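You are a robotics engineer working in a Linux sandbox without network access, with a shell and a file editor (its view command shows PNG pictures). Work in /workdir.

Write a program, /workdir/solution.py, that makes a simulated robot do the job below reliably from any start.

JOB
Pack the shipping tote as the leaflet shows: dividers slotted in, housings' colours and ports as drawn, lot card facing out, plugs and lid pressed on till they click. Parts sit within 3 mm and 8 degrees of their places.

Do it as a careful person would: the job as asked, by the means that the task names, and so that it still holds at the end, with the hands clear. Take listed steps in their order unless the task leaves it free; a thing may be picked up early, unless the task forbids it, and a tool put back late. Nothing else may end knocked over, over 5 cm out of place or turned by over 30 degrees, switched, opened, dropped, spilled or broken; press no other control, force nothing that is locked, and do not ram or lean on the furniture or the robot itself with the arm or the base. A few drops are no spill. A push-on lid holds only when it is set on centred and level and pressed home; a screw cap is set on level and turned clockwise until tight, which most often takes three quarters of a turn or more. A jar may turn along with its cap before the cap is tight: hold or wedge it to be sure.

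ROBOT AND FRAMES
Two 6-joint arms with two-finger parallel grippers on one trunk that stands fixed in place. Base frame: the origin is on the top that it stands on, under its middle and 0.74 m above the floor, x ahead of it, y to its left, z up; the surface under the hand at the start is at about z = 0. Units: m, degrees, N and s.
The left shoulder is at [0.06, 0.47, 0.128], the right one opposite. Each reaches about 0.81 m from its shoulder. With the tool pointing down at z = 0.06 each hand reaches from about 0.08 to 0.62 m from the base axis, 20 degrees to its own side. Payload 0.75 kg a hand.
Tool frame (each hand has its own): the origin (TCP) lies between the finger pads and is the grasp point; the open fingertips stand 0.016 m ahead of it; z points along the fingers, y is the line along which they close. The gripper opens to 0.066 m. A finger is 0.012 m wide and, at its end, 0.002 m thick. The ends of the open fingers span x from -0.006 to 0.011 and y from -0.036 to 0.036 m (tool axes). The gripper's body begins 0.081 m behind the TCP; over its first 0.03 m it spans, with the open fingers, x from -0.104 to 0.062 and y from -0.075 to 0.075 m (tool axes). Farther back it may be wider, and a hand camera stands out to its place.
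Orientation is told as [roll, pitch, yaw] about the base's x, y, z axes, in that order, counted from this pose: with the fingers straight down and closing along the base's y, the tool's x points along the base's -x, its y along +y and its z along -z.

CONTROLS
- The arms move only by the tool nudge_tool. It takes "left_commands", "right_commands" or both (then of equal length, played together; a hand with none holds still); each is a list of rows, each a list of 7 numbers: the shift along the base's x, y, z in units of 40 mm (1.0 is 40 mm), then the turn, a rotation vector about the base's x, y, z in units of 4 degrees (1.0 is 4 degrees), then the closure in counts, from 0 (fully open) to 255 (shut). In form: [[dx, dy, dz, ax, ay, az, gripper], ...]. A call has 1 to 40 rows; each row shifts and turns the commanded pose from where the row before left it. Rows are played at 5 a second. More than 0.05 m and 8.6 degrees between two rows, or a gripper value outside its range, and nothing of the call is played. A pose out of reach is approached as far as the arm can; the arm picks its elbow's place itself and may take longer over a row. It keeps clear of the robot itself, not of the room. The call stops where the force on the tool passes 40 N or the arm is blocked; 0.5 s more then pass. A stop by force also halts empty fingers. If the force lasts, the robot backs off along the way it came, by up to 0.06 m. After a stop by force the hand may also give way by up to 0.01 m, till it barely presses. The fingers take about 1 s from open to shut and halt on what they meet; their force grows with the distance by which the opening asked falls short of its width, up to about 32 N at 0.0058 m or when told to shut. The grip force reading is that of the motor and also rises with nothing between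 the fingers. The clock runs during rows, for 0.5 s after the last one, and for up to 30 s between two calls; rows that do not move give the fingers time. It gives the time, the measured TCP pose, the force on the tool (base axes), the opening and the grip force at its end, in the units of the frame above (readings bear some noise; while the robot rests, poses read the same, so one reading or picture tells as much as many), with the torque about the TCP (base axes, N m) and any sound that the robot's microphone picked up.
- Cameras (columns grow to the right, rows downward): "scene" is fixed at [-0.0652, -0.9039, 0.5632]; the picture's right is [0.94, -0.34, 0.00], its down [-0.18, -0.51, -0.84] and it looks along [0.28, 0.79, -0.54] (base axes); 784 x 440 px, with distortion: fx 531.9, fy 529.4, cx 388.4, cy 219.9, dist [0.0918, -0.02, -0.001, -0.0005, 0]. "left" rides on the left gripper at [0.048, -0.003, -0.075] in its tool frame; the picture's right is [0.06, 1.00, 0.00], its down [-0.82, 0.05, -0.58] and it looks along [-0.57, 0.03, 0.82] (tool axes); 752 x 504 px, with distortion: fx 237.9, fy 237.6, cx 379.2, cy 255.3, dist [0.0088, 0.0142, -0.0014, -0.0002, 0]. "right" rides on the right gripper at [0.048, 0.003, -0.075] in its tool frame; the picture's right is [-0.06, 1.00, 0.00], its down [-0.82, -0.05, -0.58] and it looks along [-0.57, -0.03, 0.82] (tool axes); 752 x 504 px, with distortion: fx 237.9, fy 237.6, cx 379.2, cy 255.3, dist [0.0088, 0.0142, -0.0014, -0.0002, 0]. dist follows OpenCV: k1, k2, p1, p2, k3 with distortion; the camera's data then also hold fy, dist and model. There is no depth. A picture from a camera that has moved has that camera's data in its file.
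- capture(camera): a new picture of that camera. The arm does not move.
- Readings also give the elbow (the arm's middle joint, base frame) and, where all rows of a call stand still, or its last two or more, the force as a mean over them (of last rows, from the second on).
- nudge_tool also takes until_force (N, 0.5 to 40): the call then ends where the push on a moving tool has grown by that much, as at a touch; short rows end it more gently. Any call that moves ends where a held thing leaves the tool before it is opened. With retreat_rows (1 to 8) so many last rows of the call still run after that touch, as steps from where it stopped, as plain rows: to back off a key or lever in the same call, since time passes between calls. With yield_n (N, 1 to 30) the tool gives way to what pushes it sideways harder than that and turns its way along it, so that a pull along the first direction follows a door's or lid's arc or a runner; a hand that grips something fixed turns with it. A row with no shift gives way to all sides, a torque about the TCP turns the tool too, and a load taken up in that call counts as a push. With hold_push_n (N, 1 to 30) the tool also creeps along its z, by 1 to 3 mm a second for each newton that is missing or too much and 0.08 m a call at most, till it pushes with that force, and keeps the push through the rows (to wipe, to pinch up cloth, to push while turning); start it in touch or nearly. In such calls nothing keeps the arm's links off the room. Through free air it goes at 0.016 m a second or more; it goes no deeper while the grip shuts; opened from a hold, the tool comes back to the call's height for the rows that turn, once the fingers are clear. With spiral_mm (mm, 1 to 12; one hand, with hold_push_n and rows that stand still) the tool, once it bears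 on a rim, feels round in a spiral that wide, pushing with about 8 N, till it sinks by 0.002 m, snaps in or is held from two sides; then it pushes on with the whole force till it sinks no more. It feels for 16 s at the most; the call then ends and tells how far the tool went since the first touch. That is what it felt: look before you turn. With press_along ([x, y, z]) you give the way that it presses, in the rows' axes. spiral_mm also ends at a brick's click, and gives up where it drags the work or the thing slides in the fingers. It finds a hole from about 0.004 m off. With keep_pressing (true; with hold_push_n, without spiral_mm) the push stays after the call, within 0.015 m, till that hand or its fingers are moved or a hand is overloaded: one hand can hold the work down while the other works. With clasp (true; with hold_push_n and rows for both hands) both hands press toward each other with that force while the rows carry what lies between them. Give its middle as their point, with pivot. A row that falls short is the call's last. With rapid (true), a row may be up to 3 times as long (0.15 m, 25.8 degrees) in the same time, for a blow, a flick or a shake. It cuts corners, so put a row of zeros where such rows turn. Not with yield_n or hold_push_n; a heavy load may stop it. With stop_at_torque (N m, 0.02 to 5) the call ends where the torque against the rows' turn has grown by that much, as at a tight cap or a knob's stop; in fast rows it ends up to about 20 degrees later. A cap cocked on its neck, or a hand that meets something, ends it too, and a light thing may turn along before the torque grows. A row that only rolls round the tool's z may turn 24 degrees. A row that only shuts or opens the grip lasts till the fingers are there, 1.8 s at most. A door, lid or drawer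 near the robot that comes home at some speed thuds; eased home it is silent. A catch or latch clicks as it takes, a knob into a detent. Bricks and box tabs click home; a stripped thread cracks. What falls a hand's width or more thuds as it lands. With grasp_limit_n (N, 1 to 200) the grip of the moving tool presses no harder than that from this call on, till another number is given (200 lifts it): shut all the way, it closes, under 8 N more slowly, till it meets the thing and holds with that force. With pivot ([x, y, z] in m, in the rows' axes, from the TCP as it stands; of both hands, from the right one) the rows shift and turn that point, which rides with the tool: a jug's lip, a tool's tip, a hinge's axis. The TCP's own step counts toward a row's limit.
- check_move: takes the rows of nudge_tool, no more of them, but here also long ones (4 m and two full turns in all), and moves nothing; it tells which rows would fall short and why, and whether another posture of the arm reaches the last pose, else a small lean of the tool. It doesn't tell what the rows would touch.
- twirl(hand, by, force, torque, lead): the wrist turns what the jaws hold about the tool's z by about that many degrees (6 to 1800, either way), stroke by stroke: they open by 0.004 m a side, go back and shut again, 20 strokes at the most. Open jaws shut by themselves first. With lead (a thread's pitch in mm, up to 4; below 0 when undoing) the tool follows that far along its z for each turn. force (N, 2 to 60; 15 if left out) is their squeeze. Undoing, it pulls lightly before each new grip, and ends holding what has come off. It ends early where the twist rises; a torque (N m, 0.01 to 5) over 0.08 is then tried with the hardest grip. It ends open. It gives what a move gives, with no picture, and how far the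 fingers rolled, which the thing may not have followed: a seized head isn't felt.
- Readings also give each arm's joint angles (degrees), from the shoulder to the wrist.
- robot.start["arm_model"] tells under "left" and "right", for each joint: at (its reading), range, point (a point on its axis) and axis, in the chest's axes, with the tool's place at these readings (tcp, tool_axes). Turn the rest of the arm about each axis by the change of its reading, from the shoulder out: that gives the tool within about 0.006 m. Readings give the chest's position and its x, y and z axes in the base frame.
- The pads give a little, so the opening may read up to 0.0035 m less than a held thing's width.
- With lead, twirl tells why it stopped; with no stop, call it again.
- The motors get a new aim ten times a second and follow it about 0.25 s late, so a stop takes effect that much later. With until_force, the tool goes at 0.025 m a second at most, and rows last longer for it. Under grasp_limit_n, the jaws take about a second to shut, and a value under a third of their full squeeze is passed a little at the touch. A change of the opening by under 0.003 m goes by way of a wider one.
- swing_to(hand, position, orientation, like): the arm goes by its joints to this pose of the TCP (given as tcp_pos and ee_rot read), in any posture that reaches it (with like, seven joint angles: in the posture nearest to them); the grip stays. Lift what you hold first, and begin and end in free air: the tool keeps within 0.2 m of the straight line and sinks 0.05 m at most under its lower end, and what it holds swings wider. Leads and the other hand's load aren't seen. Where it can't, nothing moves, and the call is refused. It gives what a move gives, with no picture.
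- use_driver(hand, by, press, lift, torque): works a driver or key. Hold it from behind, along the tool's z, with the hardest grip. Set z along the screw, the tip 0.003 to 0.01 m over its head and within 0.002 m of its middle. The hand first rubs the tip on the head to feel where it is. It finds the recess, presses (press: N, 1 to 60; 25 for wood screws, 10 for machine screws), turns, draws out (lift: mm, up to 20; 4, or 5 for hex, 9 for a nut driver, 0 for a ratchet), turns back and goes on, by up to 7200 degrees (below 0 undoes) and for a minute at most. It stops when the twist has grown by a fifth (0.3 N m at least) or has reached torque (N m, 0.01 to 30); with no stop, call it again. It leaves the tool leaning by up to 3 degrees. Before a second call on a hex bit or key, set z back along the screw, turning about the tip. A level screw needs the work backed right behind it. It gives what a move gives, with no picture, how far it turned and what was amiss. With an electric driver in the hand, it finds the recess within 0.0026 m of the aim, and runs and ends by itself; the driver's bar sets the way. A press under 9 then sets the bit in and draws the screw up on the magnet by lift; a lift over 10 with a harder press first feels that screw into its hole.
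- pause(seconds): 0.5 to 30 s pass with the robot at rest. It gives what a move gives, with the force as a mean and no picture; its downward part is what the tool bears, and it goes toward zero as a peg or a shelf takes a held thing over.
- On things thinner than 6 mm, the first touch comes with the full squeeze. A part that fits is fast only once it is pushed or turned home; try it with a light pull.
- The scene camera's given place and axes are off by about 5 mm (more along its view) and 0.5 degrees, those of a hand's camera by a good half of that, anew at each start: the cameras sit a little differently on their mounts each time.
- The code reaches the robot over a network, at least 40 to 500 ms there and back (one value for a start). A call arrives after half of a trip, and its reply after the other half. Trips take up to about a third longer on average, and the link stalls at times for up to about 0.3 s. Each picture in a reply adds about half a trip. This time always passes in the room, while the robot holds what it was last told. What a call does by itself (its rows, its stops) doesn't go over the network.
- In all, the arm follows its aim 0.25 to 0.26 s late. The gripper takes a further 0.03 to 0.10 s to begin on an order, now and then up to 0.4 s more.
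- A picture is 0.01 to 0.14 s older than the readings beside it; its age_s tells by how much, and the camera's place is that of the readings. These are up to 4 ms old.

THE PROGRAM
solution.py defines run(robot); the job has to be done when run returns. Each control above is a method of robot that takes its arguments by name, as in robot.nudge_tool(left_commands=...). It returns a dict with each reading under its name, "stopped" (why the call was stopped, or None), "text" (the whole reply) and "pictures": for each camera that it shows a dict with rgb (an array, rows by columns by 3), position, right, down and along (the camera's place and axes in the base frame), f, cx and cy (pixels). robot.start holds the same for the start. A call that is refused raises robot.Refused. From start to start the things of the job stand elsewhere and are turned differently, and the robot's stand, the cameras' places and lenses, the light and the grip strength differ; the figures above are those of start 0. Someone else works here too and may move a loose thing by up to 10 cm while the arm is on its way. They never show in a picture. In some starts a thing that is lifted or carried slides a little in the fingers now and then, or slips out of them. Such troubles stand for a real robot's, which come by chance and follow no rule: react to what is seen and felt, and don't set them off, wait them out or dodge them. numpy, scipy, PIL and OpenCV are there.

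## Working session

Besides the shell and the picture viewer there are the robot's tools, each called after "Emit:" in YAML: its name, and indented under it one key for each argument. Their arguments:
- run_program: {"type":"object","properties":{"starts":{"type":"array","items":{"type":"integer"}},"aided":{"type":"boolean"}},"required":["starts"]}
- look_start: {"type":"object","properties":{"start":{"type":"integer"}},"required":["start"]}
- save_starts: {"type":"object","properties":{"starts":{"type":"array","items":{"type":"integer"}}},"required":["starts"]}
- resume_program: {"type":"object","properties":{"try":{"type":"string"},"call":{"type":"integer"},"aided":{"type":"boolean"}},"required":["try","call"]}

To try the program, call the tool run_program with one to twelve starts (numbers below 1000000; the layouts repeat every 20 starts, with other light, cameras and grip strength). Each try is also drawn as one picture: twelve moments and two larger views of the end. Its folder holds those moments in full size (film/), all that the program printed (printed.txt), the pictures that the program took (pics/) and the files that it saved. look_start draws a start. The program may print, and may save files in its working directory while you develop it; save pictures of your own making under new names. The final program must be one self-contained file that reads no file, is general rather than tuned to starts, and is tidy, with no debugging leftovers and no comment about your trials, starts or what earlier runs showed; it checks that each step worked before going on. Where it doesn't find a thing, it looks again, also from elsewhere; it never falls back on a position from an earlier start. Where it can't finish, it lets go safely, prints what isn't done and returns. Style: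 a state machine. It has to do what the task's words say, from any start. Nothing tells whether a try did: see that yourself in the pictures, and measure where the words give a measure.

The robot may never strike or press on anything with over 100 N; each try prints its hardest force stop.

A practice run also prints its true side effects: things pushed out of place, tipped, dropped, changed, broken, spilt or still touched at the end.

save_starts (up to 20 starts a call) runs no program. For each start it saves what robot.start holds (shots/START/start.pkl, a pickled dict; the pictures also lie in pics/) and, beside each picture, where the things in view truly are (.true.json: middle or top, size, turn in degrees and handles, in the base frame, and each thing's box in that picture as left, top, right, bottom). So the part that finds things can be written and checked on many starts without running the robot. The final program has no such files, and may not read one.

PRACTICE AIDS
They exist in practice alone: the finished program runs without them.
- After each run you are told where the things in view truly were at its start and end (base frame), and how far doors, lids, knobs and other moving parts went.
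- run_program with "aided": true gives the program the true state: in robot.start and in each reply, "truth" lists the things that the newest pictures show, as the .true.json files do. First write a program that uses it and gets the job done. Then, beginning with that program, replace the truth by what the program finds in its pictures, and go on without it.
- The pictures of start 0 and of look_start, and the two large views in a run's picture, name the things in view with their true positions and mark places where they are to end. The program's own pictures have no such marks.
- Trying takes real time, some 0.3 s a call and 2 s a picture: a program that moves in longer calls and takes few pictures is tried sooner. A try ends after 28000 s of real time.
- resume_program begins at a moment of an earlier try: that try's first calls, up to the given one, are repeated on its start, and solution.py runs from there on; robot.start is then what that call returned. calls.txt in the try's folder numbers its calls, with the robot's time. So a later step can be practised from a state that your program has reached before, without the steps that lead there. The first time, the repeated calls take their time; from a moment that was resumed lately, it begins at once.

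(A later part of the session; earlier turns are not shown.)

```bash
cd /workdir && cat src/50_arm.py src/70_scene.py
```

```text
# ---------------------------------------------------------------------- arms

SHOULDERS = {"left": np.array([0.06, 0.47, 0.128]), "right": np.array([0.06, -0.47, 0.128])}
WIDEST = 0.066


class Trouble(Exception):
    """A move or a check went wrong, so the step has to be taken up anew."""


@dataclass(eq=False)
class Load(Thing):
    """A part in the hand: its pose in tool axes, that pose's covariance and the opening."""
    doubt: np.ndarray = None
    width: float = 0.0


def camera_pose(picture):
    return frame(np.c_[picture["right"], picture["down"], picture["along"]], picture["position"])


class Arm:
    """Moves one arm by its joints and makes up for their friction.

    A joint stays put until its command is PLAY ahead of it; its slack, from -1 to 1,
    tells how much of that play is taken up, and on which side.
    """
    LOW = np.array([-170, -100, 26, -150, 8, -172]) * DEG
    HIGH = np.array([170, 68, 172, 150, 123, 172]) * DEG
    PLAY = np.array([0.15, 0.72, 0.27, 0.13, 0.15, 0.12]) * DEG
    STIFFNESS = np.array([43, 265, 227, 78, 37, 10])
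    SAG = np.array([0, 0, 0.3, 0, 0, 0]) * DEG
    FRICTION = 1.7

    def __init__(self, robot, name, calibration):
        self.robot, self.name, self.calibration = robot, name, calibration
        self.shoulder = SHOULDERS[name]
        self.clicks = 0
        self.mishaps = []
        self._read(robot.start)
        self.aim = self.q - self.SAG
        self.asked_opening = WIDEST
        picture = robot.start["pictures"][name]
        self.given_mount = inverse(forward(self.shoulder, self.q)) @ camera_pose(picture)
        self.mount = self.given_mount
        self.held = None

    def _read(self, reply):
        angles = Rotation.from_euler("xyz", reply[f"{self.name}_ee_rot"], degrees=True)
        pose = frame(angles.as_matrix(), reply[f"{self.name}_tcp_pos"]) @ DOWNWARD
        self.q = backward(self.shoulder, pose)
        self.opening = reply[f"{self.name}_width"]
        self.squeeze = reply[f"{self.name}_grip_force"]
        self.force = np.array(reply[f"{self.name}_wrist_force"])
        self.clicks += any(sound in reply.get("text", "") for sound in ("click", "snap"))

    @property
    def tool(self):
        return self.calibration.tool(self.name, self.q)

    @property
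    def solids(self):
        tool = self.tool
        return [(tool, solid) for solid in HAND_SOLIDS + finger_solids(self.opening)]

    @property
    def slack(self):
        return np.clip((self.aim + self.SAG - self.q) / self.PLAY, -1, 1)

    @property
    def lost_load(self):
        return bool(self.held) and (self.opening < 0.45 * self.held.width or self.squeeze < 2)

    @property
    def moment(self):
        """How hard the tool pushes down, as a torque at the shoulder."""
        return self.force[2] * length(self.tool[:2, 3] - self.shoulder[:2])

    @property
    def touches(self):
        return self.moment > self.FRICTION

    @property
    def burdened(self):
        return self.moment < -1.3 * self.FRICTION

    def posture(self, pose):
        return self.calibration.posture(self.name, pose)

    def nearest(self, pose):
        """The posture for a pose, with the tool leaning where the arm is too short for it."""
        axis = unit(np.cross(pose[:3, 2], pose[:3, 3] - self.shoulder))
        for angle in np.arange(40) * DEG:
            q = self.posture(turned_about(pose, pose[:3, 3], axis * angle))
            if q[2] > self.LOW[2]:
                break
        return np.clip(q, self.LOW, self.HIGH)

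    def mishaps_near(self, q):
        return sum(abs(q - posture).max() < 10 * DEG for posture in self.mishaps)

    def allows(self, q):
        return bool((q > self.LOW).all() and (q < self.HIGH).all()) and self.mishaps_near(q) < 2

    def _play(self, aims, **options):
        """Takes the command through these postures; tells why it stopped, if it did."""
        closure = float(np.clip(255 * (1 - self.asked_opening / WIDEST), 0, 255))
        rows = []
        for aim in aims:
            step = difference(forward(self.shoulder, aim), forward(self.shoulder, self.aim))
            count = int(max(length(step[:3]) / 0.049, length(step[3:]) / (8.5 * DEG))) + 1
            rows += [np.r_[step[:3] / 0.04 / count, step[3:] / (4 * DEG) / count,
                           closure].tolist()] * count
            self.aim = aim
        for first in range(0, len(rows), 40):
            commands = {f"{self.name}_commands": rows[first:first + 40]}
            try:
                reply = self.robot.nudge_tool(**commands, **options)
            except self.robot.Refused as refusal:
                self.aim = self.q - self.SAG
                raise Trouble(f"the {self.name} arm refused a move: {refusal}") from refusal
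            self._read(reply)
            stopped = reply["stopped"] or "out of reach" in reply["text"] and "it fell short"
            if stopped:
                self.aim = self.q - self.SAG
            if self.lost_load:
                raise Trouble(f"the {self.held.shape.name} slipped out of the fingers")
            if stopped:
                return stopped
        return None

    def _paced(self, postures, speed):
        """A posture for each row along a way, slower at its ends."""
        way = np.vstack([self.q] + [np.linspace(a, b, 5)[1:]
                                    for a, b in zip([self.q] + postures, postures)])
        poses = [forward(self.shoulder, q) for q in way]
        steps = np.array([difference(b, a) for a, b in zip(poses, poses[1:])])
        rows = np.maximum(length(steps[:, :3]) * 5 / speed, length(steps[:, 3:]) / (7.5 * DEG))
        done = np.r_[0, np.cumsum(rows + 1e-9)]
        shares = np.cumsum([0.4] + [1] * int(done[-1] + 0.2) + [0.4])
        return np.array([np.interp(shares / shares[-1] * done[-1], done, joint)
                         for joint in way.T]).T

    def follow(self, postures, speed=0.2, relaxed=False):
        """Moves freely through postures, given as the joints are to read."""
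        slack = np.where(relaxed, 0, self.slack)
        start, last, aims = self.q, self.q, []
        for q in self._paced(list(postures), speed):
            slack = np.clip(slack + (q - last) / (0.04 * DEG), -1, 1)
            aims.append(q - self.SAG + slack * self.PLAY)
            last = q
        stopped = self._play(aims + aims[-1:])
        if stopped:
            self.mishaps.append(last)
            raise Trouble(f"the {self.name} arm was stopped: {stopped}")
        stuck = (self.q - start) * slack < 0.04 * DEG
        self.aim = self.q - self.SAG + np.where(stuck, self.slack, slack) * self.PLAY

    def line(self, start, goal):
        """Postures along the straight way between two poses."""
        step = difference(goal, start)
        shares = np.linspace(0, 1, int(length(step[:3]) / 0.02) + 2)[1:]
        return [self.nearest(shift(*step[:3] * s) @ turned_about(start, start[:3, 3], step[3:] * s))
                for s in shares]

    def move(self, goal, speed=0.1):
        self.follow(self.line(self.tool, goal), speed)

    def miss(self, goal, point):
        """How far a point of the tool has yet to go, and the tool to turn."""
        return difference(goal @ shift(*point), self.tool @ shift(*point))

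    def _nudged(self, goal, point, height):
        """A posture that brings a point of the tool to its goal, if need be by a slight lean.

        The heavy joints move in jerks, so they stay as they are while the wrist can
        make up for them and the point is within that height of its goal.
        """
        miss = self.miss(goal, point)
        wrist = self.miss(goal, (0, 0, -HAND))
        out = unit(self.tool[:2, 3] - self.shoulder[:2])
        stretch = abs(wrist[:2] @ out) > 3 * MM
        swing = abs(wrist[:2] @ (-out[1], out[0])) > 3 * MM
        free = np.array([swing, stretch or abs(miss[2]) > height, stretch, True, True, True])
        weights = np.array([1, 1, free[1], 0.01, 0.01, 0.2])
        rates = jacobian(self.shoulder, backward(self.shoulder, self.tool), point)[:, free]
        q = self.q.copy()
        q[free] += 0.75 * np.linalg.lstsq(weights[:, None] * rates, weights * miss, rcond=None)[0]
        return np.clip(np.where(abs(q - self.q) > 0.035 * DEG, q, self.q), self.LOW, self.HIGH)

    def settle(self, goal, point=(0, 0, 0), across=0.8 * MM, height=1.5 * MM, twist=DEG, tries=6):
        """Works a point of the tool to its goal, within these tolerances, or to a touch."""
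        for _ in range(tries):
            miss = self.miss(goal, point)
            if self.touches and miss[2] < 0:
                return
            if (length(miss[:2]) < across and abs(miss[2]) < height and abs(miss[5]) < twist
                    and length(miss[3:5]) < 1.5 * DEG):
                return
            self.follow([self._nudged(goal, point, height)], 0.025)

    def grip(self, opening):
        self.asked_opening = opening
        self._play([self.aim] * 2)

    def dipped(self, q, depth):
        """The posture that is so much lower by the shoulder joint alone."""
        return q - np.eye(6)[1] * depth / jacobian(self.shoulder, q)[2, 1]

    def undipped(self, goal, depth):
        """The pose from which a dip of this depth leads to a goal."""
        return self.calibration.tool(self.name, self.dipped(self.posture(goal), -depth))

    def dip(self, depth):
        """Goes down a little by one joint, so that the others' friction has no say."""
        self.follow([self.dipped(self.q, depth)], 0.02, relaxed=np.arange(6) != 1)

    def touch_down(self, depth):
        """Dips by up to this depth, and stays in light touch with what it meets."""
        floor = self.tool[2, 3] - depth
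        for _ in range(6):
            if not self.touches and self.tool[2, 3] > floor + 0.5 * MM:
                self.dip(min(self.tool[2, 3] - floor, 2 * MM))
        if self.touches:
            self.ease(self.force[2] - 2)

    def roll_to(self, angle):
        """Turns the last joint alone to a reading."""
        for _ in range(2):
            if abs(self.q[5] - angle) > 0.4 * DEG:
                self.follow([np.r_[self.q[:5], angle]])

    def push(self, newtons, point, depth):
        """Bears straight down with a point of the tool, on what may give way by a depth."""
        torques = -newtons * jacobian(self.shoulder, backward(self.shoulder, self.tool), point)[2]
        lead = torques / self.STIFFNESS + np.sign(torques) * self.PLAY * np.eye(6)[1]
        pushing = self.dipped(self.q, depth) - self.SAG + lead
        self._play([*np.linspace(self.aim, pushing, 7)[1:], pushing])
        self._play(np.linspace(self.aim, self.q - self.SAG, 4)[1:])

    def press(self, newtons, depth, **options):
        """Creeps down, for long enough to go so deep, until the tool pushes with this force."""
        rows = 6 + int(max(depth, 0) / 0.0024)
        self._play([self.aim] * rows, hold_push_n=newtons, press_along=[0, 0, -1], **options)
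        self.aim = self.q - self.SAG
        self.ease(max(self.force[2] - 2, 0))

    def wipe(self, step, newtons):
        """Goes level by a step, in short rows, while it pushes down with this force."""
        goal = self.tool[:3, 3] + step
        for _ in range(2):
            rest, start = (goal - self.tool[:3, 3]) * (1, 1, 0), forward(self.shoulder, self.aim)
            shares = np.r_[0, 0, np.linspace(0, 1, int(length(rest) / 0.004) + 2)]
            self._play([backward(self.shoulder, shift(*rest * share) @ start) for share in shares],
                       hold_push_n=newtons, press_along=[0, 0, -1])

    def ease(self, newtons):
        """Takes back the lead of the command that a push has left."""
        rest = self.aim
        self.aim = rest - newtons * jacobian(self.shoulder, self.q)[2] / self.STIFFNESS
        self._play([rest])


# --------------------------------------------------------------------- scene

def robot_solids():
    """The arms' feet and the camera pole between them."""
    solids = [(np.eye(4), Drum(52, (0, 100))), (np.eye(4), Block((-200, 15), (-25, 25), (0, 500)))]
    for x, y, _ in SHOULDERS.values():
        solids += [(shift(x, y), Drum(105, (0, 20))), (shift(x, y), Drum(72, (0, 165)))]
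    return solids


def nearby(solids, point, radius):
    return [(inverse(pose), solid) for pose, solid in solids
            if solid.distance(apply(inverse(pose), point)) < radius]


def clearance(points, near):
    return min((solid.distance(apply(into, points)).min() for into, solid in near), default=1.0)


class Scene:
    """What is known of the table: loose parts, fixtures, the tote and what is in it."""

    def __init__(self, robot):
        self.robot = robot
        self.calibration = Calibration(SHOULDERS)
        self.arms = [Arm(robot, name, self.calibration) for name in SHOULDERS]
        self.table_colours = {}
        self.loose, self.wood, self.leads = [], [], []
        self.filled = {}
        self.leaflet = None

    @property
    def tote(self):
        return self.calibration.tote

    @property
    def packed(self):
        return list(self.filled.values())

    def in_tote(self, thing):
        return Thing(TOTE, self.tote).distance(thing.middle) < 0.02

    def other(self, arm):
        return self.arms[arm is self.arms[0]]

    def wood_solids(self):
        return [solid for thing in self.wood for solid in thing.solids]

    def tote_solids(self, but=None):
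        if self.tote is None:
            return []
        things = [Thing(TOTE, np.eye(4))] + [thing for thing in self.packed if thing is not but]
        return [solid for thing in things for solid in thing.within(self.tote).solids]

    def obstacles(self, but=None):
        things = self.wood + self.loose
        if self.leaflet:
            things += [self.leaflet, Thing(WALL, shift(self.leaflet.pose[0, 3]))]
        return ROBOT_SOLIDS + self.tote_solids(but) + [
            solid for thing in things if thing is not but for solid in thing.solids]

    def capture(self, arm):
        picture = self.robot.capture(camera=arm.name)["pictures"][arm.name]
        self.calibration.arm_moved(arm.name, arm.q)
        view = View(picture, arm.tool @ arm.mount, self.table_colours.get(arm.name))
        self.table_colours[arm.name] = view.table_colour
        return view

    def calibrate_camera(self, arm):
        """Finds where a camera sits on its hand from how the open fingers look."""
        view = self.capture(arm)
        view.pose = np.eye(4)
        into = adjoint(arm.given_mount)
        fit = view.fit(finger_edges(arm.opening), inverse(arm.given_mount),
                       into @ spread(2.5, 0.2) @ into.T, reach=25)
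        if fit.good(0.8):
            arm.mount = inverse(fit.pose)
        return fit.good(0.8)

    def look(self, arm):
        view = self.capture(arm)
        for hull in finger_hulls(arm.opening + 4 * MM * bool(arm.held)):
            view.cover(apply(arm.tool, hull))
        return view

    def screens(self, arm, loads=True):
        """What the hands put between an arm's camera and the table."""
        held = [hand.held.within(hand.tool) for hand in self.arms if hand.held and loads]
        return self.other(arm).solids + [solid for thing in held for solid in thing.solids]

    def track_tote(self, arm, view, mm=0.1, degrees=0.05, least=0.7):
        """Fits the tote, which may have moved so much, and learns from it if it fits."""
        slopes, doubt = self.calibration.tote_doubt(arm.name, arm.q)
        moved = spread((mm, mm, 0), (0, 0, degrees))
        doubt = doubt + moved
        screens = [(None, solid) for solid in TOTE.solids] + self.screens(arm)
        screens += [solid for thing in self.packed if thing.shape in (CARD, LID)
                    for solid in thing.within(self.tote).solids]
        starts, bare = [None], view.without(BLUE)
        if np.trace(doubt[:3, :3]) > (6 * MM) ** 2:
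            filled = NEUTRAL | (PURPLE | ORANGE | RED | WOOD) * bool(self.packed)
            starts = [bare.search(TOTE.body, filled, self.tote, doubt, rim)
                      for rim in (0.008, 0.02)] + starts
        fit = max((bare.fit(TOTE.edges, self.tote, doubt, screens, start) for start in starts),
                  key=lambda fit: fit.share * min(fit.count, 100))
        if not fit.good(least, 40):
            return False
        self.calibration.learn(slopes, moved, doubt, fit)
        view.pose = arm.tool @ arm.mount
        return True

    def follow_tote(self, arm, view):
        """Tracks the tote, allowing for ever larger moves, and lastly for faint edges."""
        allowances = ((0.1, 0.05, 0.75), (6, 3, 0.8), (40, 12, 0.88), (0.1, 0.05, 0.58))
        return any(self.track_tote(arm, view, *allowance) for allowance in allowances)

    def find_tote(self, arm, view):
        """Seeks the tote anywhere in a picture."""
        for guess in totes_in(view):
            doubt = self.calibration.doubt(arm.name, arm.q, guess) + on_table(guess, 20, 12, 0, 0)
            fit = match(view, Thing(TOTE, guess), doubt, self.screens(arm))
            pose = holder_side(view, fit.pose) if fit.good(0.5, 60) else None
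            if pose is not None:
                self.calibration.tote = standing(*pose[:2, 3], heading(pose))
                if self.track_tote(arm, view, 15, 4, 0.8):
                    return True
        return False

    def cover_fixtures(self, view):
        for pose, solid in ROBOT_SOLIDS + self.leaflet.solids:
            view.cover(apply(pose, solid.corners))

    def notice(self, view, shapes=PARTS):
        """Takes in the loose parts that a picture shows, and forgets those that are gone."""
        self.cover_fixtures(view)
        view.cover(apply(self.tote, TOTE.body.corners), 1)
        for thing in list(self.loose):
            inside = (thing.corners + thing.middle) / 2
            if (view.shows(view.project(thing.corners)).all()
                    and view.share(inside, thing.shape.colour) == 0):
                self.forget(thing)
        for group, middle, thing in parts_in(view, shapes, self.wood_solids()):
            if thing is None:
                self.leads.append((group, middle))
            else:
                self.remember(thing)

    def notice_wood(self, view):
        self.cover_fixtures(view)
        for wood in wood_in(view):
            same = [old for old in self.wood if length(old.middle - wood.middle) < 0.09]
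            best = max(same + [wood], key=lambda thing: np.prod(thing.shape.body.half))
            self.wood = [old for old in self.wood if old not in same] + [best]

    def stray_patch(self, view, shape, spot, radius):
        """The largest patch of a shape's colour near a spot that no known thing explains."""
        self.cover_fixtures(view)
        for thing in self.loose + [thing.within(self.tote) for thing in self.packed]:
            if thing.shape.colour & shape.colour:
                view.cover(thing.corners, 2)
        patches = [pixels for pixels in view.blobs(shape.colour, 40, opened=3, closed=3)
                   if length(view.locate(pixels.mean(0), 0.025)[0, :2] - spot[:2]) < radius]
        return max(patches, key=len, default=None)

    def remember(self, thing):
        same = [old for old in self.loose if length((old.middle - thing.middle)[:2]) < 0.012
                or old.shape is thing.shape and old.distance(thing.middle) < 5 * MM]
        if not (thing.unsure and any(old.shape is thing.shape for old in same)):
            self.loose = [old for old in self.loose if old not in same] + [thing]

    def forget(self, thing):
        self.loose = [old for old in self.loose if old is not thing]


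ROBOT_SOLIDS = robot_solids()
```

```bash
cd /workdir && cat src/80_planner.py; cat dev/x4.py dev/wrap.py; ./lg 025_start42 530 570 170
```

```text
# ------------------------------------------------------------------ planning

HOVER = 0.055
AWKWARD, DEAD_END = 8.0, 30.0

# An arm keeps these points of its hand at least so far from the axis of its own foot.
HAND_CORE = np.array([(0, 40, -94), (0, -40, -94), (0, 0, -196), (0, 0, -20)]) * MM
FOOT_ZONE = 0.135


def viewpoint(subject, azimuth, elevation, distance):
    """The tool pose that puts a subject in the part of the picture above the fingers."""
    return (shift(*subject) @ turn_z(azimuth) @ turn_y(elevation - 90 * DEG) @ shift(z=distance)
            @ turn_y(11 * DEG) @ DOWNWARD @ shift(-0.048, 0, 0.075))


def bearing(arm, point):
    return np.arctan2(point[1] - arm.shoulder[1], point[0] - arm.shoulder[0])


@dataclass
class Leg:
    """One pick and place: the arm, the tool's pose on the part, and the part's two poses.

    It ends in the tote if it is final, in the other hand if it has a taker, else on the table.
    One that slides drags the part under the fingertips instead of lifting it.
    """
    arm: Arm
    shape: Shape
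    grip: Grip
    grasp: np.ndarray
    cost: float
    source: np.ndarray
    target: np.ndarray = None
    final: bool = True
    taker: "Leg" = None
    slides: bool = False

    @property
    def wants_only_a_push(self):
        return (self.final and self.shape in (PLUG, LID) and self.source[2, 2] > 0.98
                and length((self.target - self.source)[:3, 3] * (2, 2, 1)) < 7 * MM)


def grasps(shape, pace):
    """The ways to hold a shape, as a grip and the tool's pose in the shape's frame."""
    for grip, spin, tilt in product(shape.grips, (0, np.pi), np.arange(-180, 180, pace) * DEG):
        if not (spin and shape.twins > 1 and grip.frame[2, 2] > 0.9):
            yield grip, (grip.frame @ turn_z(spin) @ turn_y(tilt) @ DOWNWARD
                         @ shift(*grip.depth * UP - FINGERTIP))


def apart(one, other):
    """Whether two hands can hold a part in these ways at the same time."""
    between = inverse(one.grasp) @ other.grasp
    if not -0.51 < between[2, 2] < 0.51:
        return False
    for pose, a, b in ((between, one, other), (inverse(between), other, one)):
        body, fingers = apply(pose, HAND_POINTS), apply(pose, finger_points(b.grip.width + 0.016))
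        solids = [(np.eye(4), solid) for solid in HAND_SOLIDS + finger_solids(a.grip.width)]
        if clearance(fingers, solids) < 5 * MM or clearance(body, solids) < 0.02:
            return False
    return True


def cheapest(legs):
    return min(filter(None, legs), key=lambda leg: leg.cost, default=None)


class Planner:
    """Chooses grasps and ways on which the hands keep clear, and takes the arms along them."""

    def __init__(self, scene):
        self.scene = scene

    @staticmethod
    def home(arm):
        return arm.posture(standing(0.3, arm.shoulder[1] * 0.92, 0, 0.2) @ DOWNWARD)

    def room(self, arm, postures, solids):
        """How near the hand and its load come to anything, at each of these postures."""
        points = [HAND_POINTS, finger_points(arm.asked_opening)[::3]]
        if arm.held:
            points.append(apply(arm.held.pose, arm.held.shape.body.skeleton()))
        tools = [self.scene.calibration.tool(arm.name, q) for q in postures]
        swept = np.array([apply(tool, np.vstack(points)) for tool in tools])
        room = swept[..., 2].min(1)
        for pose, solid in solids:
            room = np.minimum(room, solid.distance(apply(inverse(pose), swept)).min(1))
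        return room

    def _surroundings(self, arm):
        other = self.scene.other(arm)
        held = other.held.within(other.tool).solids if other.held else []
        return self.scene.obstacles() + [(other.tool, solid) for solid in HAND_SOLIDS] + held

    def route(self, arm, goal):
        """Postures by which an arm gets to another without a touch; None if there are none."""
        solids = self._surroundings(arm)
        drawn_in = [np.r_[q[0], self.home(arm)[1:5], q[5]] for q in (arm.q, goal)]
        high = [arm.nearest(raised(self.scene.calibration.tool(arm.name, q), 0.05))
                for q in (arm.q, goal)]
        ends = self.room(arm, [arm.q, goal], solids).min()
        best, best_room = None, min(ends - 2 * MM, 6 * MM)
        for via in ([], high, drawn_in[:1], drawn_in[1:], drawn_in, [high[0], *drawn_in, high[1]]):
            way = [arm.q, *via, goal]
            steps = [np.linspace(a, b, int(abs((b - a) * (3, 3, 2, 1, 1, 1)).max() / 0.15) + 2)
                     for a, b in zip(way, way[1:])]
            room = self.room(arm, np.vstack(steps), solids).min()
            if room > min(ends - 2 * MM, 0.02):
                return way[1:]
            if room > best_room:
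                best, best_room = way[1:], room
        return best

    def freer_roll(self, arm, angle):
        """The last joint's reading after a turn by this angle, to the side with more room."""
        postures = [arm.q + side * angle * np.eye(6)[5] for side in (1, -1)]
        near = nearby(self._surroundings(arm), arm.tool[:3, 3], 0.3)
        return max(postures, key=lambda q: (arm.allows(q), clearance(
            apply(self.scene.calibration.tool(arm.name, q), HAND_POINTS), near)))[5]

    def withdraw(self, arm):
        """Lifts a hand that is down among the things."""
        for _ in range(2):
            if self.room(arm, [arm.q], self.scene.obstacles())[0] < 8 * MM:
                arm.move(raised(arm.tool, HOVER), 0.08)

    def go(self, arm, goal):
        """Takes an arm to a posture by a free route; tells if there is one."""
        self.withdraw(arm)
        if arm.held is None:
            arm.asked_opening = WIDEST
        route = self.route(arm, goal)
        if route:
            arm.follow(route)
        return bool(route)

    def park(self, arm):
        home = self.home(arm)
        if abs(arm.q - home)[:5].max() > 8 * DEG and not self.go(arm, home):
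            raise Trouble(f"the {arm.name} hand has no way back")

    def travel(self, arm, pose, alone=True):
        """Takes a hand to a pose, with the other one out of the way; tells if it could."""
        goal, other = arm.posture(pose), self.scene.other(arm)
        if not arm.allows(goal):
            return False
        if alone and other.tool[1, 3] * np.sign(other.shoulder[1]) < 0.36:
            self.park(other)
        return self.go(arm, goal)

    def view_from(self, arm, poses, alone=True, room=0.02):
        """Takes a hand to the first of these poses that is free."""
        solids = self.scene.obstacles() if alone else self._surroundings(arm)
        return any(arm.allows(arm.posture(pose))
                   and self.room(arm, [arm.posture(pose)], solids)[0] > room
                   and self.travel(arm, pose, alone) for pose in poses)

    def effort(self, arm, pose, width, near):
        """How awkward a tool pose and the way down to it are; infinite if impossible."""
        wrist = pose[:3, 3] - HAND * pose[:3, 2] - arm.shoulder
        if pose[2, 2] > -np.cos(62 * DEG) or length(wrist) > UPPER_ARM + FOREARM + 0.02:
            return np.inf
        body, fingers = apply(pose, HAND_POINTS), apply(pose, finger_points(width))
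        if body[:, 2].min() < 6 * MM or fingers[:, 2].min() < -MM:
            return np.inf
        low, high = arm.posture(pose), arm.posture(raised(pose, HOVER + 0.01))
        if not (arm.allows(low) and arm.allows(high) and abs(low[5]) < 166 * DEG):
            return np.inf
        body_room = min(clearance(np.vstack([body, body + HOVER * UP]), near), body[:, 2].min())
        finger_room = clearance(fingers, near)
        foot_room = length((apply(pose, HAND_CORE) - arm.shoulder)[:, :2]).min() - FOOT_ZONE
        if body_room < 6 * MM or finger_room < -1.5 * MM or foot_room < 0:
            return np.inf
        lean = np.arccos(np.clip(-pose[2, 2], -1, 1))
        return ((lean / (25 * DEG)) ** 2 + (max(55 * DEG - high[2], 0) / (20 * DEG)) ** 2
                + 0.3 * (low[5] / np.pi) ** 2 + max(1 - body_room / 0.025, 0) * 3
                + max(1 - finger_room / 0.005, 0) * 2 + max(1 - finger_room / MM, 0) * 6
                + max(1 - foot_room / 0.025, 0) * 6 + 4 * arm.mishaps_near(low))

    def picks(self, part, pace=15, near=None):
        """Legs, as yet without a target, for all ways to take a part; the easiest first."""
        if near is None:
            near = nearby(self.scene.obstacles(but=part), part.middle, 0.22)
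        legs = [cheapest(Leg(arm, part.shape, grip, grasp,
                             grip.cost + self.effort(arm, pose @ grasp, grip.width, near), pose)
                         for pose in part.shape.alike(part.pose))
                for arm, (grip, grasp) in product(self.scene.arms, grasps(part.shape, pace))]
        return sorted((leg for leg in legs if leg.cost < np.inf), key=lambda leg: leg.cost)

    def onto(self, part, picks, target, bound=np.inf):
        """The easiest of these picks that can end at a pose; None if none is under the bound."""
        near, best = nearby(self.scene.obstacles(but=part), target[:3, 3], 0.22), None
        for leg, pose in product(picks, part.shape.alike(target)):
            if leg.cost < bound:
                cost = leg.cost + self.effort(leg.arm, pose @ leg.grasp, leg.grip.width, near)
                if cost < bound:
                    best, bound = replace(leg, cost=cost, target=pose), cost
        return best

    def free_places(self, part):
        """Places on the table with room for a part, those that both arms reach best first."""
        grid = np.array(list(product(np.arange(0.05, 0.55, 0.01), np.arange(-0.5, 0.5, 0.01),
                                     [0.012])))
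        room = np.min([solid.distance(apply(inverse(pose), grid))
                       for pose, solid in self.scene.obstacles(but=part)], axis=0)
        room -= length(part.shape.body.half[:2])
        stretch = np.max([length((grid - arm.shoulder)[:, :2]) for arm in self.scene.arms], 0)
        wanted = 0.035 if part.upright else 0.14
        cost = np.where(room > 0.016, stretch + 3 * np.maximum(wanted - room, 0), np.inf)
        while cost.min() < np.inf:
            best = grid[np.argmin(cost)]
            yield standing(*best[:2])
            cost[length(grid - best) < 0.05] = np.inf

    @staticmethod
    def lays(shape, place, quarters):
        """A shape's poses on a place, so many quarter turns from upright."""
        turns = [motion(np.r_[0, 0, 0, shape.axle] * quarters * sense * np.pi / 2)
                 for sense in (1, -1)[:1 + (quarters == 1)]]
        yaws = np.arange(0, 359 / (1 if quarters else shape.twins), 30) * DEG
        return [shape.resting(place @ turn_z(yaw), turn) for turn in turns for yaw in yaws]

    def relay(self, part, picks, target):
        """A leg that stands a part on the table, where it is best picked for its place."""
        finishes, best = self.picks(Thing(part.shape, target)), None
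        for place in islice(self.free_places(part), 8):
            for halfway in self.lays(part.shape, place, 0):
                bound = best.cost if best else np.inf
                first = self.onto(part, picks, halfway, bound)
                second = first and self.onto(part, finishes, halfway, bound - first.cost)
                if first:
                    cost = first.cost + (second.cost if second else DEAD_END)
                    best = cheapest([best, replace(first, cost=cost, final=False)])
        return best

    def roll(self, part, picks):
        """A leg that lays a fallen part a quarter nearer to upright, or where that can be done."""
        quarters = max(round(np.arccos(np.clip(part.pose[2, 2], -1, 1)) / (np.pi / 2)), 1)
        for level, place in product(range(1, quarters + 1), islice(self.free_places(part), 6)):
            legs = [self.onto(part, picks, pose) for pose in self.lays(part.shape, place, level)]
            for leg in sorted(filter(None, legs), key=lambda leg: leg.cost):
                near = nearby(self.scene.obstacles(but=part), place[:3, 3], 0.22)
                later = self.picks(Thing(part.shape, leg.target), 5, near)
                if any(self.onto(part, later, pose)
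                       for pose in self.lays(part.shape, place, level - 1)):
                    return replace(leg, final=False)
        return None

    def meeting(self, giver, taker):
        """The giver's leg to where both hands hold the part at ease; None if there is none."""
        a, b = giver.grasp, taker.grasp
        up = -unit(a[:3, 2] + b[:3, 2])
        left = unit(b[:3, 2] - a[:3, 2]) * np.sign(giver.arm.shoulder[1])
        held = frame([np.cross(left, up), left, up]) @ shift(*-(a[:3, 3] + b[:3, 3]) / 2)
        height = 0.075 - Thing(giver.shape, held).corners[:, 2].min()
        legs, tote = [], Thing(TOTE, self.scene.tote)
        for x, y in product((0.17, 0.27), (-0.12, 0.0, 0.12)):
            near = nearby(self.scene.obstacles(), np.array([x, y, height]), 0.22)
            for yaw in (0, 25 * DEG, -25 * DEG):
                part = Thing(giver.shape, standing(x, y, yaw, height) @ held)
                if clearance(apply(part.pose, part.shape.body.skeleton()), near) > 0.015:
                    cost = sum(leg.cost + self.effort(leg.arm, part.pose @ leg.grasp, 0.03, near)
                               for leg in (giver, taker))
                    cost += 2 * (tote.distance((x, y, 0)) < 0.03)
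                    legs.append(replace(giver, cost=cost, target=part.pose, final=False,
                                        taker=taker))
        return cheapest(leg for leg in legs if leg.cost < np.inf)

    def pass_on(self, part, picks, target):
        """A leg that gives a part to the other hand, to be packed or given back in a new grasp."""
        def variants(legs):
            return [replace(leg, grasp=turn @ leg.grasp)
                    for leg in legs for turn in part.shape.alike(np.eye(4))]

        def pairs(givers, takers):
            return ((a, b) for a, b in sorted(product(givers, takers),
                                              key=lambda pair: pair[0].cost + pair[1].cost)
                    if a.arm is not b.arm and apart(a, b))

        def meetings(givers, takers):
            return filter(None, (self.meeting(*pair) for pair in islice(pairs(givers, takers), 40)))

        finishes = variants(self.picks(Thing(part.shape, target)))
        leg = cheapest(islice(meetings(picks, finishes), 8))
        if leg:
            return leg
        helpers = variants(Leg(arm, part.shape, grip, grasp, 100 * grip.width, part.pose)
                           for arm in self.scene.arms for grip, grasp in grasps(part.shape, 45))
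        return next((leg for giver, helper in pairs(picks, helpers)
                     if any(meetings([helper], finishes))
                     and (leg := self.meeting(giver, helper))), None)

    def drag(self, part, target):
        """A leg that slides a part to where it can be taken; None if there is none."""
        shape, near = part.shape, nearby(self.scene.obstacles(but=part), part.middle, 0.28)
        along = part.pose[:3, np.argmax(shape.body.half)]
        top = shape.body.crossing(shape.body.middle, part.pose[2, :3], 0)[1]
        on_top = standing(*part.middle[:2], np.arctan2(along[0], -along[1]), part.middle[2] + top)
        grip = Grip(inverse(part.pose) @ on_top, min(shape.body.half.max() - 0.008, 0.04), 0.0)
        presses = self.picks(Thing(replace(shape, grips=[grip], twins=1), part.pose), 15, near)
        skin = apply(part.pose, shape.body.skeleton(0.006)) + 2 * MM * UP
        for far, way in product((0.012, 0.025, 0.04, 0.06), compass(16)):
            step = far * (on_top[:3, :3] @ way)
            swept = np.vstack([skin + share * step for share in (0.3, 0.6, 1)])
            if clearance(swept, near) < min(clearance(skin, near), 0) - 0.5 * MM:
                continue
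            moved, beyond = part.within(shift(*step)), shift(*1.25 * step) @ part.pose
            leg = next((leg for leg in presses
                        if self.effort(leg.arm, beyond @ leg.grasp, grip.width, near) < np.inf), None)
            if leg and self.plan(part, self.picks(moved, 15, near), target):
                return replace(leg, target=beyond, slides=True)
        return None

    def put_aside(self, part, hold):
        """A leg that lays a held part on the table, turned as it is."""
        places = islice(self.free_places(part), 20)
        turn = frame(hold.arm.held.within(hold.arm.tool).pose[:3, :3])
        legs = (self.onto(part, [hold], raised(part.shape.resting(place @ turn_z(yaw), turn), drop))
                for drop, place, yaw in product((0, 0.02), places, np.arange(4) * 90 * DEG))
        return next((replace(leg, final=False) for leg in legs if leg), None)

    def plan(self, part, picks, target):
        """The next leg of a part's way to its place; None if there is none."""
        direct = self.onto(part, picks, target)
        if direct and direct.cost < AWKWARD or not picks:
            return direct
        if part.shape.axle is None:
            return direct or self.pass_on(part, picks, target)
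        relay = self.relay(part, picks, target)
        if relay and not (direct and part.upright and direct.cost < relay.cost + 3):
            return relay
        return direct or self.roll(part, picks)
def rel(s,arm):
    "held part relative to its place, tote axes"
    p=G['p']
    if not arm.held or not p.leg.final: return ''
    t=nearest_alike(p.place.shape,p.target,p.leg.target);d=difference(arm.tool@arm.held.pose,t);R=p.scene.tote[:3,:3].T
    return np.r_[R@d[:3],R@d[3:]]*U
def _play(s,r,aims,**k):
    if _sy._getframe(2).f_code.co_name=='push': k='push'
    x=rel(None,s)
    if len(x) and length(x[:2])<15: log('    at',x,'F',s.force,'w%.1f'%(s.opening*1e3),k or '')
hook(Arm,'_play',_play)
def _fl(tag):
    def f(s,r,*a,**k):
        fit,g=G['fit'];log('  ',tag,*[x.name for x in a if isinstance(x,Arm)][-1:],'%.2f %d'%(fit.share,fit.count),as_step(inverse(g)@fit.pose)*U,'' if r else 'FAIL')
    return f
hook(Handler,'measure',_fl('measure'));hook(Handler,'measure_held',_fl('held'));hook(Handler,'measure_packed',_fl('packed'));hook(Packer,'verify',lambda s,r,pl,*a:log('CHECK',r,len(pl)));hook(Packer,'sits',lambda s,r,pl,v:r or log('   notsits',pl.shape.name,pl.pose[:2,3]*1e3));hook(Handler,'seat',lambda s,r,*a,**k:log('  SEAT',r,k))
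hook(Surveyor,'examine',lambda s,r,sh,spot,*a:log('EXAMINE',spot*1e3,r and desc(s.scene.loose[-1])))
hook(Scene,'remember',lambda s,r,t:G['p'].prepared and log('   remember',desc(t),'unsure'*bool(t.unsure)))
hook(Arm,'grip',lambda s,r,o:o==0 and log('   grip %.1f'%(s.opening*1e3)))
def _ch(p,r):
    l=p.leg
    if r is State.DRAG: log('NOTE drag',(l.target-l.source)[:2,3]*1e3)
    if r is State.CHOOSE: log('NOTE noplan')
    if r is State.PICK: log('CHOOSE t=%d'%G['r'].t,desc(p.part),p.place.pose[:2,3]*1e3,l.arm.name,'cost %.1f'%l.cost,'lean %d'%(np.arccos(-(l.target@l.grasp)[2,2]*.999999)/DEG+.5),'' if l.final else 'RELAY','PASS' if l.taker else '')
hook(Packer,'carry',lambda p,r:log('NOTE carry',r.name,p.leg.arm.name[0],'%.1f'%p.leg.cost))
hook(Packer,'choose',_ch)
hook(Packer,'prepare',lambda p,r:log(*map(desc,p.scene.loose+p.scene.wood+[p.scene.leaflet])))
_bm=best_match
def best_match(v,t,*a):
    r=_bm(v,t,*a);G['fit']=(r,t.pose);return r
import builtins as _b
def print(*a,**k):
    if k: _b.print(*a,**k)
    else:
        log('PRINT',*a)
        if not a[0].split()[0].endswith(':') and type(G['r']).__name__!='Replay': _b.print(a[0][:70])
def main(robot):
    p=G['p']=Packer(robot);p.run()
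hook(Handler,'observe',lambda s,r,*a:r or log('NOTE unobserved'))
hook(Handler,'read_card',lambda s,r,*a:log('NOTE read'))
import pickle as _pk,time as _tm,sys as _sy,traceback as _tb,os as _os
np.set_printoptions(precision=1,suppress=True,linewidth=200)
U=np.array([1e3,1e3,1e3,57.3,57.3,57.3])
class Rec:
    def __init__(s,r):
        s.r=r;s.start=r.start;s.Refused=r.Refused;s.n=0;s.t=0;s.f=open('rec.pkl','wb');s.dump('start',{},r.start)
    def dump(s,m,k,r):
        r=dict(r);r['pictures']={c:{a:b for a,b in p.items() if a!='rgb'} for c,p in r.get('pictures',{}).items()};_pk.dump((m,k,r),s.f);s.f.flush()
    def __getattr__(s,m):
        def f(**k):
            if s.n>G.get('cap',1050): raise RuntimeError('cap')
            r=getattr(s.r,m)(**k);s.n+=1;s.t=r.get('time_s',s.t);s.dump(m,k,r)
            x=[l for l in r['text'].split('\n') if not l.startswith(('left_','right_','time_s','chest','left joints','right joints','stops so far'))]
            if x and m!='capture': log('   TEXT',x)
            return r
        return f
G={}
def log(*a): print('%3d'%G['r'].n,*a,file=G['f'],flush=True)
def hook(cls,name,after=None,before=None):
    f=getattr(cls,name)
    def g(s,*a,**k):
        if before: before(s,*a,**k)
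        r=f(s,*a,**k)
        if after: after(s,r,*a,**k)
        return r
    setattr(cls,name,g)
def _fit(s,r,e,g,*a,**k): G['fit']=(r,g);G['view']=s
hook(View,'fit',_fit)
def _learn(s,sl,m,d,f): G['inn']=(f,as_step(inverse(s.tote)@f.pose)*U)
hook(Calibration,'learn',None,_learn)
hook(Scene,'track_tote',lambda s,r,arm,*a,**k:log('  tote',arm.name,*(('%.2f %d'%(G['inn'][0].share,G['inn'][0].count),G['inn'][1]) if r else ('FAIL %.2f %d'%(G['fit'][0].share,G['fit'][0].count),))))
def desc(t): return '%s(%d,%d,%d y%d%s)'%(t.shape.name[:4],*(t.middle*1e3),heading(t.pose)/DEG,'' if t.upright else ' FALLEN')
def run(robot):
    rp=type(robot).__name__=='Replay';G['r']=robot if rp else Rec(robot);G['f']=robot.out if rp else open('log.txt','w');t=_tm.process_time()
    try: main(G['r'])
    except Exception as e:
        if rp: raise
        log(_tb.format_exc(limit=-3));print('CRASH',repr(e))
    log('cpu %.0f'%(_tm.process_time()-t))
530 at [-3.2 -0.2 60. -0.2 0.7 0.8] F [-0.4 2.4 -0.5] w12.0 
531 tote left 0.94 236 [ 0. -1.1 -0.1 -0.1 0. -0.1]
531 packed 1.00 53 [-0.1 -0. 0.1 0. 0. -0.4] 
531 held left 0.94 44 [-0.8 0.1 -0.3 -0.3 3.6 0. ] 
532 at [-0.4 -0.7 13.1 -0.2 -0.1 -0.1] F [ 1. -1.5 1. ] w12.0 
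533 tote left 0.89 254 [ 0.1 -0.3 0.4 0. 0.1 -0. ]
533 packed 0.88 28 [0.1 0.1 0. 0. 0. 0.3] 
533 held left 0.97 34 [ 0.1 -0.1 2. 0.1 -4.9 -0. ] 
534 at [-0.5 -0.5 11.5 0.5 -1.8 -0.1] F [-1.5 1.8 -0.1] w12.0 
535 at [-0.1 -0.1 9.5 -0.1 -1.1 -0.1] F [-1.7 1.9 0.6] w12.0 
536 at [-0.6 -0.3 5.5 -0.3 -0.4 -0.1] F [-0.8 1.5 4.8] w12.0 
537 TEXT ['heard: snap']
537 at [-0.7 -0.4 0.6 -0.7 -0.1 -0.1] F [ 0.5 -1.3 17.2] w12.0 push
538 at [-0.8 -0.4 0.9 -0.7 -0.1 -0.1] F [-0.7 1.2 -0.1] w12.0 push
538 SEAT True {'feel': False}
542 tote left 0.94 317 [ 0.1 -0.1 -0.1 0.1 -0. 0. ]
542 packed 0.89 50 [-0.4 0.2 1. 0.2 -1.2 -0.1] 
542 packed 0.98 59 [-0.8 0.2 0.6 1.3 -0.1 -0.3] 
542 CHECK True 2
542 CHOOSE t=795 lot (265,365,25 y98) [ 0. -80.2] left cost 0.6 lean 0 
544 measure left 0.91 53 [-1. 0.6 0.4 -6.3 -1. -1.7] 
546 measure left 0.91 59 [ 1.1 -2.8 0.3 -3.9 -0.5 0.5] 
553 grip 1.5
555 at [-2.6 3.2 54.3 -0.8 1.2 0.1] F [-2.1 3.9 -1.8] w1.5 
557 held right 0.95 21 [-2.9 3.2 4.2 1.8 1.8 0.3] 
558 at [ 8.3 -5.5 61.1 -3.9 1.8 -10.1] F [-0.1 1.5 0.6] w1.5 
559 held right 0.95 20 [ 0.7 0.4 -0.9 0.3 -0.1 -0.3] 
560 at [ -8.4 11.4 63. -6.8 -0.7 -178.9] F [0.9 0. 0.5] w1.5 
560 NOTE read
561 tote right FAIL 0.60 249
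561 tote right FAIL 0.61 251
561 tote right FAIL 0.61 250
561 tote right 0.60 249 [ 1.5 0. -1.2 -0. -0.2 -0.1]
561 held right 1.00 24 [-2.4 2.2 -2.7 1.2 0.2 0.2] 
562 tote left 0.79 127 [ 0.6 -0.2 0.2 -0.1 -0.1 -0.2]
562 held left 0.58 45 [-0. 1. 0. 0.9 0. -0.4] 
562 PRINT insert: the lot card has turned in the fingers
565 tote right FAIL 0.60 234
565 tote right FAIL 0.60 234
565 tote right FAIL 0.60 234
565 tote right 0.60 234 [-0.9 -0.1 -0.4 -0.1 -0. -0. ]
565 NOTE carry INSERT l 0.8
567 at [-0.1 -1.1 58.6 -0.3 1.1 0.1] F [-0.7 2.5 -0.3] w1.5 
569 held right 0.96 22 [-1.2 -0.3 0.8 0. 0. 0.1] 
569 NOTE read
570 tote right FAIL 0.56 232
570 tote right FAIL 0.55 228
570 tote right FAIL 0.56 229
570 tote right FAIL 0.56 232
570 held right 0.96 23 [ 0.1 -0.1 -0.3 -0.1 0. 0. ] 
```

```bash
cd /workdir && ls; ls runs 2>/dev/null | tail -3; cat dev/rp.py; cat ev judge | head -80
```

```text
__pycache__
build.py
cache
calls
dev
ed.py
ev
judge
lg
lt
mont.py
moved
near
pics
runs
shots
solution.py
src
src_024
st
start0
v
025_start42
025_start43
025_start44
"""Offline replay of a recorded run."""
import sys,pickle,glob,re,io,cv2,numpy as np
sys.path[:0]=['/workdir/dev','/workdir']
def recs(run):
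    f=open(f'/workdir/runs/{run}/rec.pkl','rb');L=[]
    while True:
        try: L.append(pickle.load(f))
        except EOFError: return L
def picfiles(run):
    return sorted(glob.glob(f'/workdir/runs/{run}/pics/*.png'),key=lambda f:int(f.split('/')[-1].split('_')[0]))
class End(BaseException): pass
class Replay:
    class Refused(Exception): pass
    def __init__(s,run,out=None,until=10**9):
        s.L=recs(run);s.n=0;s.out=out or sys.stdout;s.until=until;s.t=0
        F=picfiles(run);s.F=[f for f in F if '/000_' not in f];s.k=0
        s.start=s.L[0][2]
        for c,p in s.start['pictures'].items(): p['rgb']=cv2.imread(f'/workdir/runs/{run}/pics/000_{c}.png')[:,:,::-1]
    def __getattr__(s,m):
        def f(**k):
            if s.n+1>=len(s.L) or s.n>=s.until: raise End()
            s.n+=1;mm,kk,r=s.L[s.n]
            if mm!=m or (m=='capture' and kk!=k): print('DIVERGED at',s.n,m,mm);raise End()
            r=dict(r);r['pictures']={c:dict(p) for c,p in r['pictures'].items()};s.t=r.get('time_s',s.t)
            if m=='capture':
                for c,p in r['pictures'].items():
                    assert s.F[s.k].endswith(c+'.png'),(s.F[s.k],c);p['rgb']=cv2.imread(s.F[s.k])[:,:,::-1];s.k+=1
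            return r
        return f
def load(path='/workdir/solution.py'):
    import types
    m=types.ModuleType('sol');sys.modules['sol']=m;exec(compile(open(path).read(),path,'exec'),m.__dict__)
    m.VIEWS={}
    i=m.View.__init__
    def init(s,p,*a,**k): i(s,p,*a,**k);s.rgb=p['rgb'];s.n=m.G['r'].n;m.VIEWS[s.n]=s if m.KEEP(s.n) else None
    m.View.__init__=init;m.KEEP=lambda n:True
    return m
def replay(m,run,until=10**9,out=None):
    m.VIEWS.clear();r=Replay(run,out or io.StringIO(),until)
    try: m.run(r)
    except End: pass
    return m.G.get('p')
def gam(a,g=0.7): return (255*(a/255.)**g).astype(np.uint8)
def show(m,v,things=(),s=1,g=.7,dim=True):
    im=gam(np.ascontiguousarray(v.rgb[:,:,::-1]),g)
    if dim: im[v.free==0]=im[v.free==0]//3*2
    im=cv2.resize(im,None,fx=s,fy=s,interpolation=cv2.INTER_CUBIC)
    for t in things:
        pose=t.pose;seen,outward=v._visible(t.shape.edges,pose,[(None,b) for b in t.shape.solids]+list(getattr(t,'screens',[])))
        if len(seen)<2: continue
        at=seen['at'];P=lambda x:v.project(m.apply(pose,x));px=P(at);n=m.unit(P(at+1e-5*seen['run'])-px)[:,::-1]*(1,-1)
        n*=np.sign(((P(at+1e-5*outward)-px)*n).sum(1))[:,None]
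        gaps,found=v._match(seen,px,n,np.full(len(px),2.5))
        for p,gp,f in zip(px,gaps,found):
            cv2.circle(im,tuple((((p+.5)*s-.5)*16).astype(int).tolist()),14 if s<2 else 24,(0,0,255) if not f else (0,255,0) if abs(gp)<1.1 else (0,255,255) if gp>0 else (255,128,0),-1,cv2.LINE_AA,4)
    return im
def zoom(m,v,things,out=420,margin=15,g=.7,on=None):
    px=np.clip(v.project(things[0].corners if on is None else on),0,v.size);c=(px.min(0)+px.max(0))/2;r=(px.max(0)-px.min(0)).max()/2+margin;s=min(out/(2*r),6)
    im=show(m,v,things,s,g);return cv2.getRectSubPix(im,(out,out),tuple(((c+.5)*s).tolist()))
from mont import mont
def fits(run,ns,out=330,path=None,m=None,tote=False,margin=15):
    "zoomed pictures of the part fits made at these calls"
    m=m or load(path or f'/workdir/runs/{run}/solution.py');m.KEEP=lambda n:False;ims=[];lab=[];f=m.View.fit
    def g(v,edges,guess,cov,screens=(),*a,**k):
        r=f(v,edges,guess,cov,screens,*a,**k)
        sh=[s for s in m.PARTS+((m.TOTE,) if tote else ()) if s.edges is edges]
        if v.n in ns and sh:
            t=m.Thing(sh[0],r.pose);t.screens=screens;ims.append(zoom(m,v,[t],out,margin));lab.append('%d %.2f'%(v.n,r.share))
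        return r
    m.View.fit=g
    try: replay(m,run,max(ns))
    except m.Trouble: pass
    m.View.fit=f
    return ims,lab
def pic(run,n):
    L=recs(run);F=[f for f in picfiles(run) if '/000_' not in f];assert L[n][0]=='capture'
    return gam(cv2.imread(F[sum(l[0]=='capture' for l in L[:n])]))
def truth(L,n,*names,ymax=0.2):
    return ' | '.join('%s %s y%d t%d z%s'%(t['name'].split()[0],np.rint(np.array(t['centre'])*1e3).astype(int),t['yaw'],t['tilt'],np.rint(np.array(t['foot_top_z'])*1e3).astype(int)) for t in L[n][2].get('truth',[]) if any(x in t["name"] for x in names) and t["centre"][1]<ymax)
def loadrun(run,new=False):
    "the run's own program, or the present source with the run's dev part"
    s=open(f'/workdir/runs/{run}/solution.py').read().replace("'unsure'*t.unsure","'unsure'*bool(t.unsure)")
    if new: s=open('/workdir/dev/core.py').read()+s[s.index('import pickle as _pk'):]
    open('/tmp/sol_%s.py'%run,'w').write(s);return load('/tmp/sol_%s.py'%run)
def state(run,n,new=False,keep=None):
    "replays up to call n and what the program then computes"
    m=loadrun(run,new);m.KEEP=lambda k:k in (keep or (n,));return m,replay(m,run,n)
def overlay(run,n,s=1):
    m,p=state(run,n);v=m.VIEWS[n];sc=p.scene
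    return show(m,v,[m.Thing(m.TOTE,sc.tote)]+[a.held.within(a.tool) for a in sc.arms if a.held],s)
#!/bin/bash
# ev run... : compact story
for r in "$@"; do echo "== $r"; python3 - $r <<'P'
import sys,re
o=[]
for l in open('/workdir/runs/%s/log.txt'%sys.argv[1]):
    w=l.split()
    if 'CHOOSE' in l: o.append('\n%s %s %s%s c%s l%s%s%s:'%(w[0],w[2],w[3][:4],'L' if ' left ' in l else 'R',w[w.index('cost')+1],w[w.index('lean')+1],' PASS' if 'PASS' in l else ' RELAY'*('RELAY' in l),' FALLEN'*('FALLEN' in l)))
    elif 'SEAT' in l: o.append('S' if 'SEAT True' in l else 's%s'%w[0])
    elif 'CHECK' in l: o.append('ok' if 'CHECK True' in l else 'BAD%s'%w[0])
    elif 'PRINT' in l: o.append('[%s %s]'%(w[0],' '.join(w[2:])[:48]))
    elif 'EXAMINE' in l: o.append('EX%s%s'%(w[0],'-' if 'False' in l else '+'))
    elif 'NOTE' in l: o.append('<%s>'%' '.join(w[:1]+w[2:]))
    elif 'FAIL' in l and w[1] in('held','measure','packed'): o.append(w[1][0]+'!'+w[0])
    elif 'Traceback' in l or 'Error' in l: o.append(l)
s=' '.join(o)
s=re.sub(r'\n(\d+) t=\d+ (....[LR]) c\S+ l\d+: S ok',r' \2',s)
s=re.sub(r' t=\d+','',s).replace(' slipped out of the fing',' SLIP').replace(' housing','').replace('\n','| ')
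print(s.replace('  ',' '))
P
done
#!/usr/bin/env python3
# judge run... : worst true offsets at the last sight of each packed thing, and the tote's way
import sys;sys.path.insert(0,'/workdir/dev')
from rp import *
P={'long divider':[(0,0,25)],'short divider':[(x,0,25) for x in(-38,38)],'valve housing':[(x,y,15) for x in(-76,0,76) for y in(-33,33)],'port plug':[(x-13,y,31) for x in(-76,0,76) for y in(-33,33)],'lot card':[(0,-80.2,28)],'tote lid':[(0,0,57)]}
for run in sys.argv[1:]:
    L=recs(run);last={};way=[];prev=None
    for n,(m,k,r) in enumerate(L):
        T=r.get('truth',[]);to=[t for t in T if t['name']=='shipping tote']
        if not to: continue
        to=to[0];c=np.array(to['centre'])*1e3;a=np.radians(to['yaw'])
        if prev is not None and np.linalg.norm(c-prev)>7: way.append('%d:%.0f'%(n,np.linalg.norm(c-prev)))
        prev=c
        for s in (1,-1):
            R=s*np.array([[np.cos(a),np.sin(a)],[-np.sin(a),np.cos(a)]])
            for t in T:
                for p in P.get(t['name'],[]):
                    x=np.array(t['centre'])*1e3;d=np.r_[R@(x-c)[:2]-(0,8.9),x[2]]-p
                    if np.linalg.norm(d)<8: last.setdefault(s,{})[t['name'],p]=(np.linalg.norm(d),max(t['tilt'],0 if 'plug' in t['name'] else abs((t['yaw']-to['yaw']+90+90*('short' in t['name']))%(360 if t['name'][:3] in('lot','val') else 180)-90)),n)
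    b=max(last.values(),key=lambda d:sum(v[0]<3 for v in d.values())) if last else {}
    print(run[4:],' '.join('%s%s %.1f/%d'%(nm.split()[0][:4],'' if len(v)==len(P[nm]) else '(%d!)'%len(v),max([x[0] for x in v]+[0]),max([x[1] for x in v]+[0])) for nm in P for v in [[b[k] for k in b if k[0]==nm]]),'| tote moves',*way)
```

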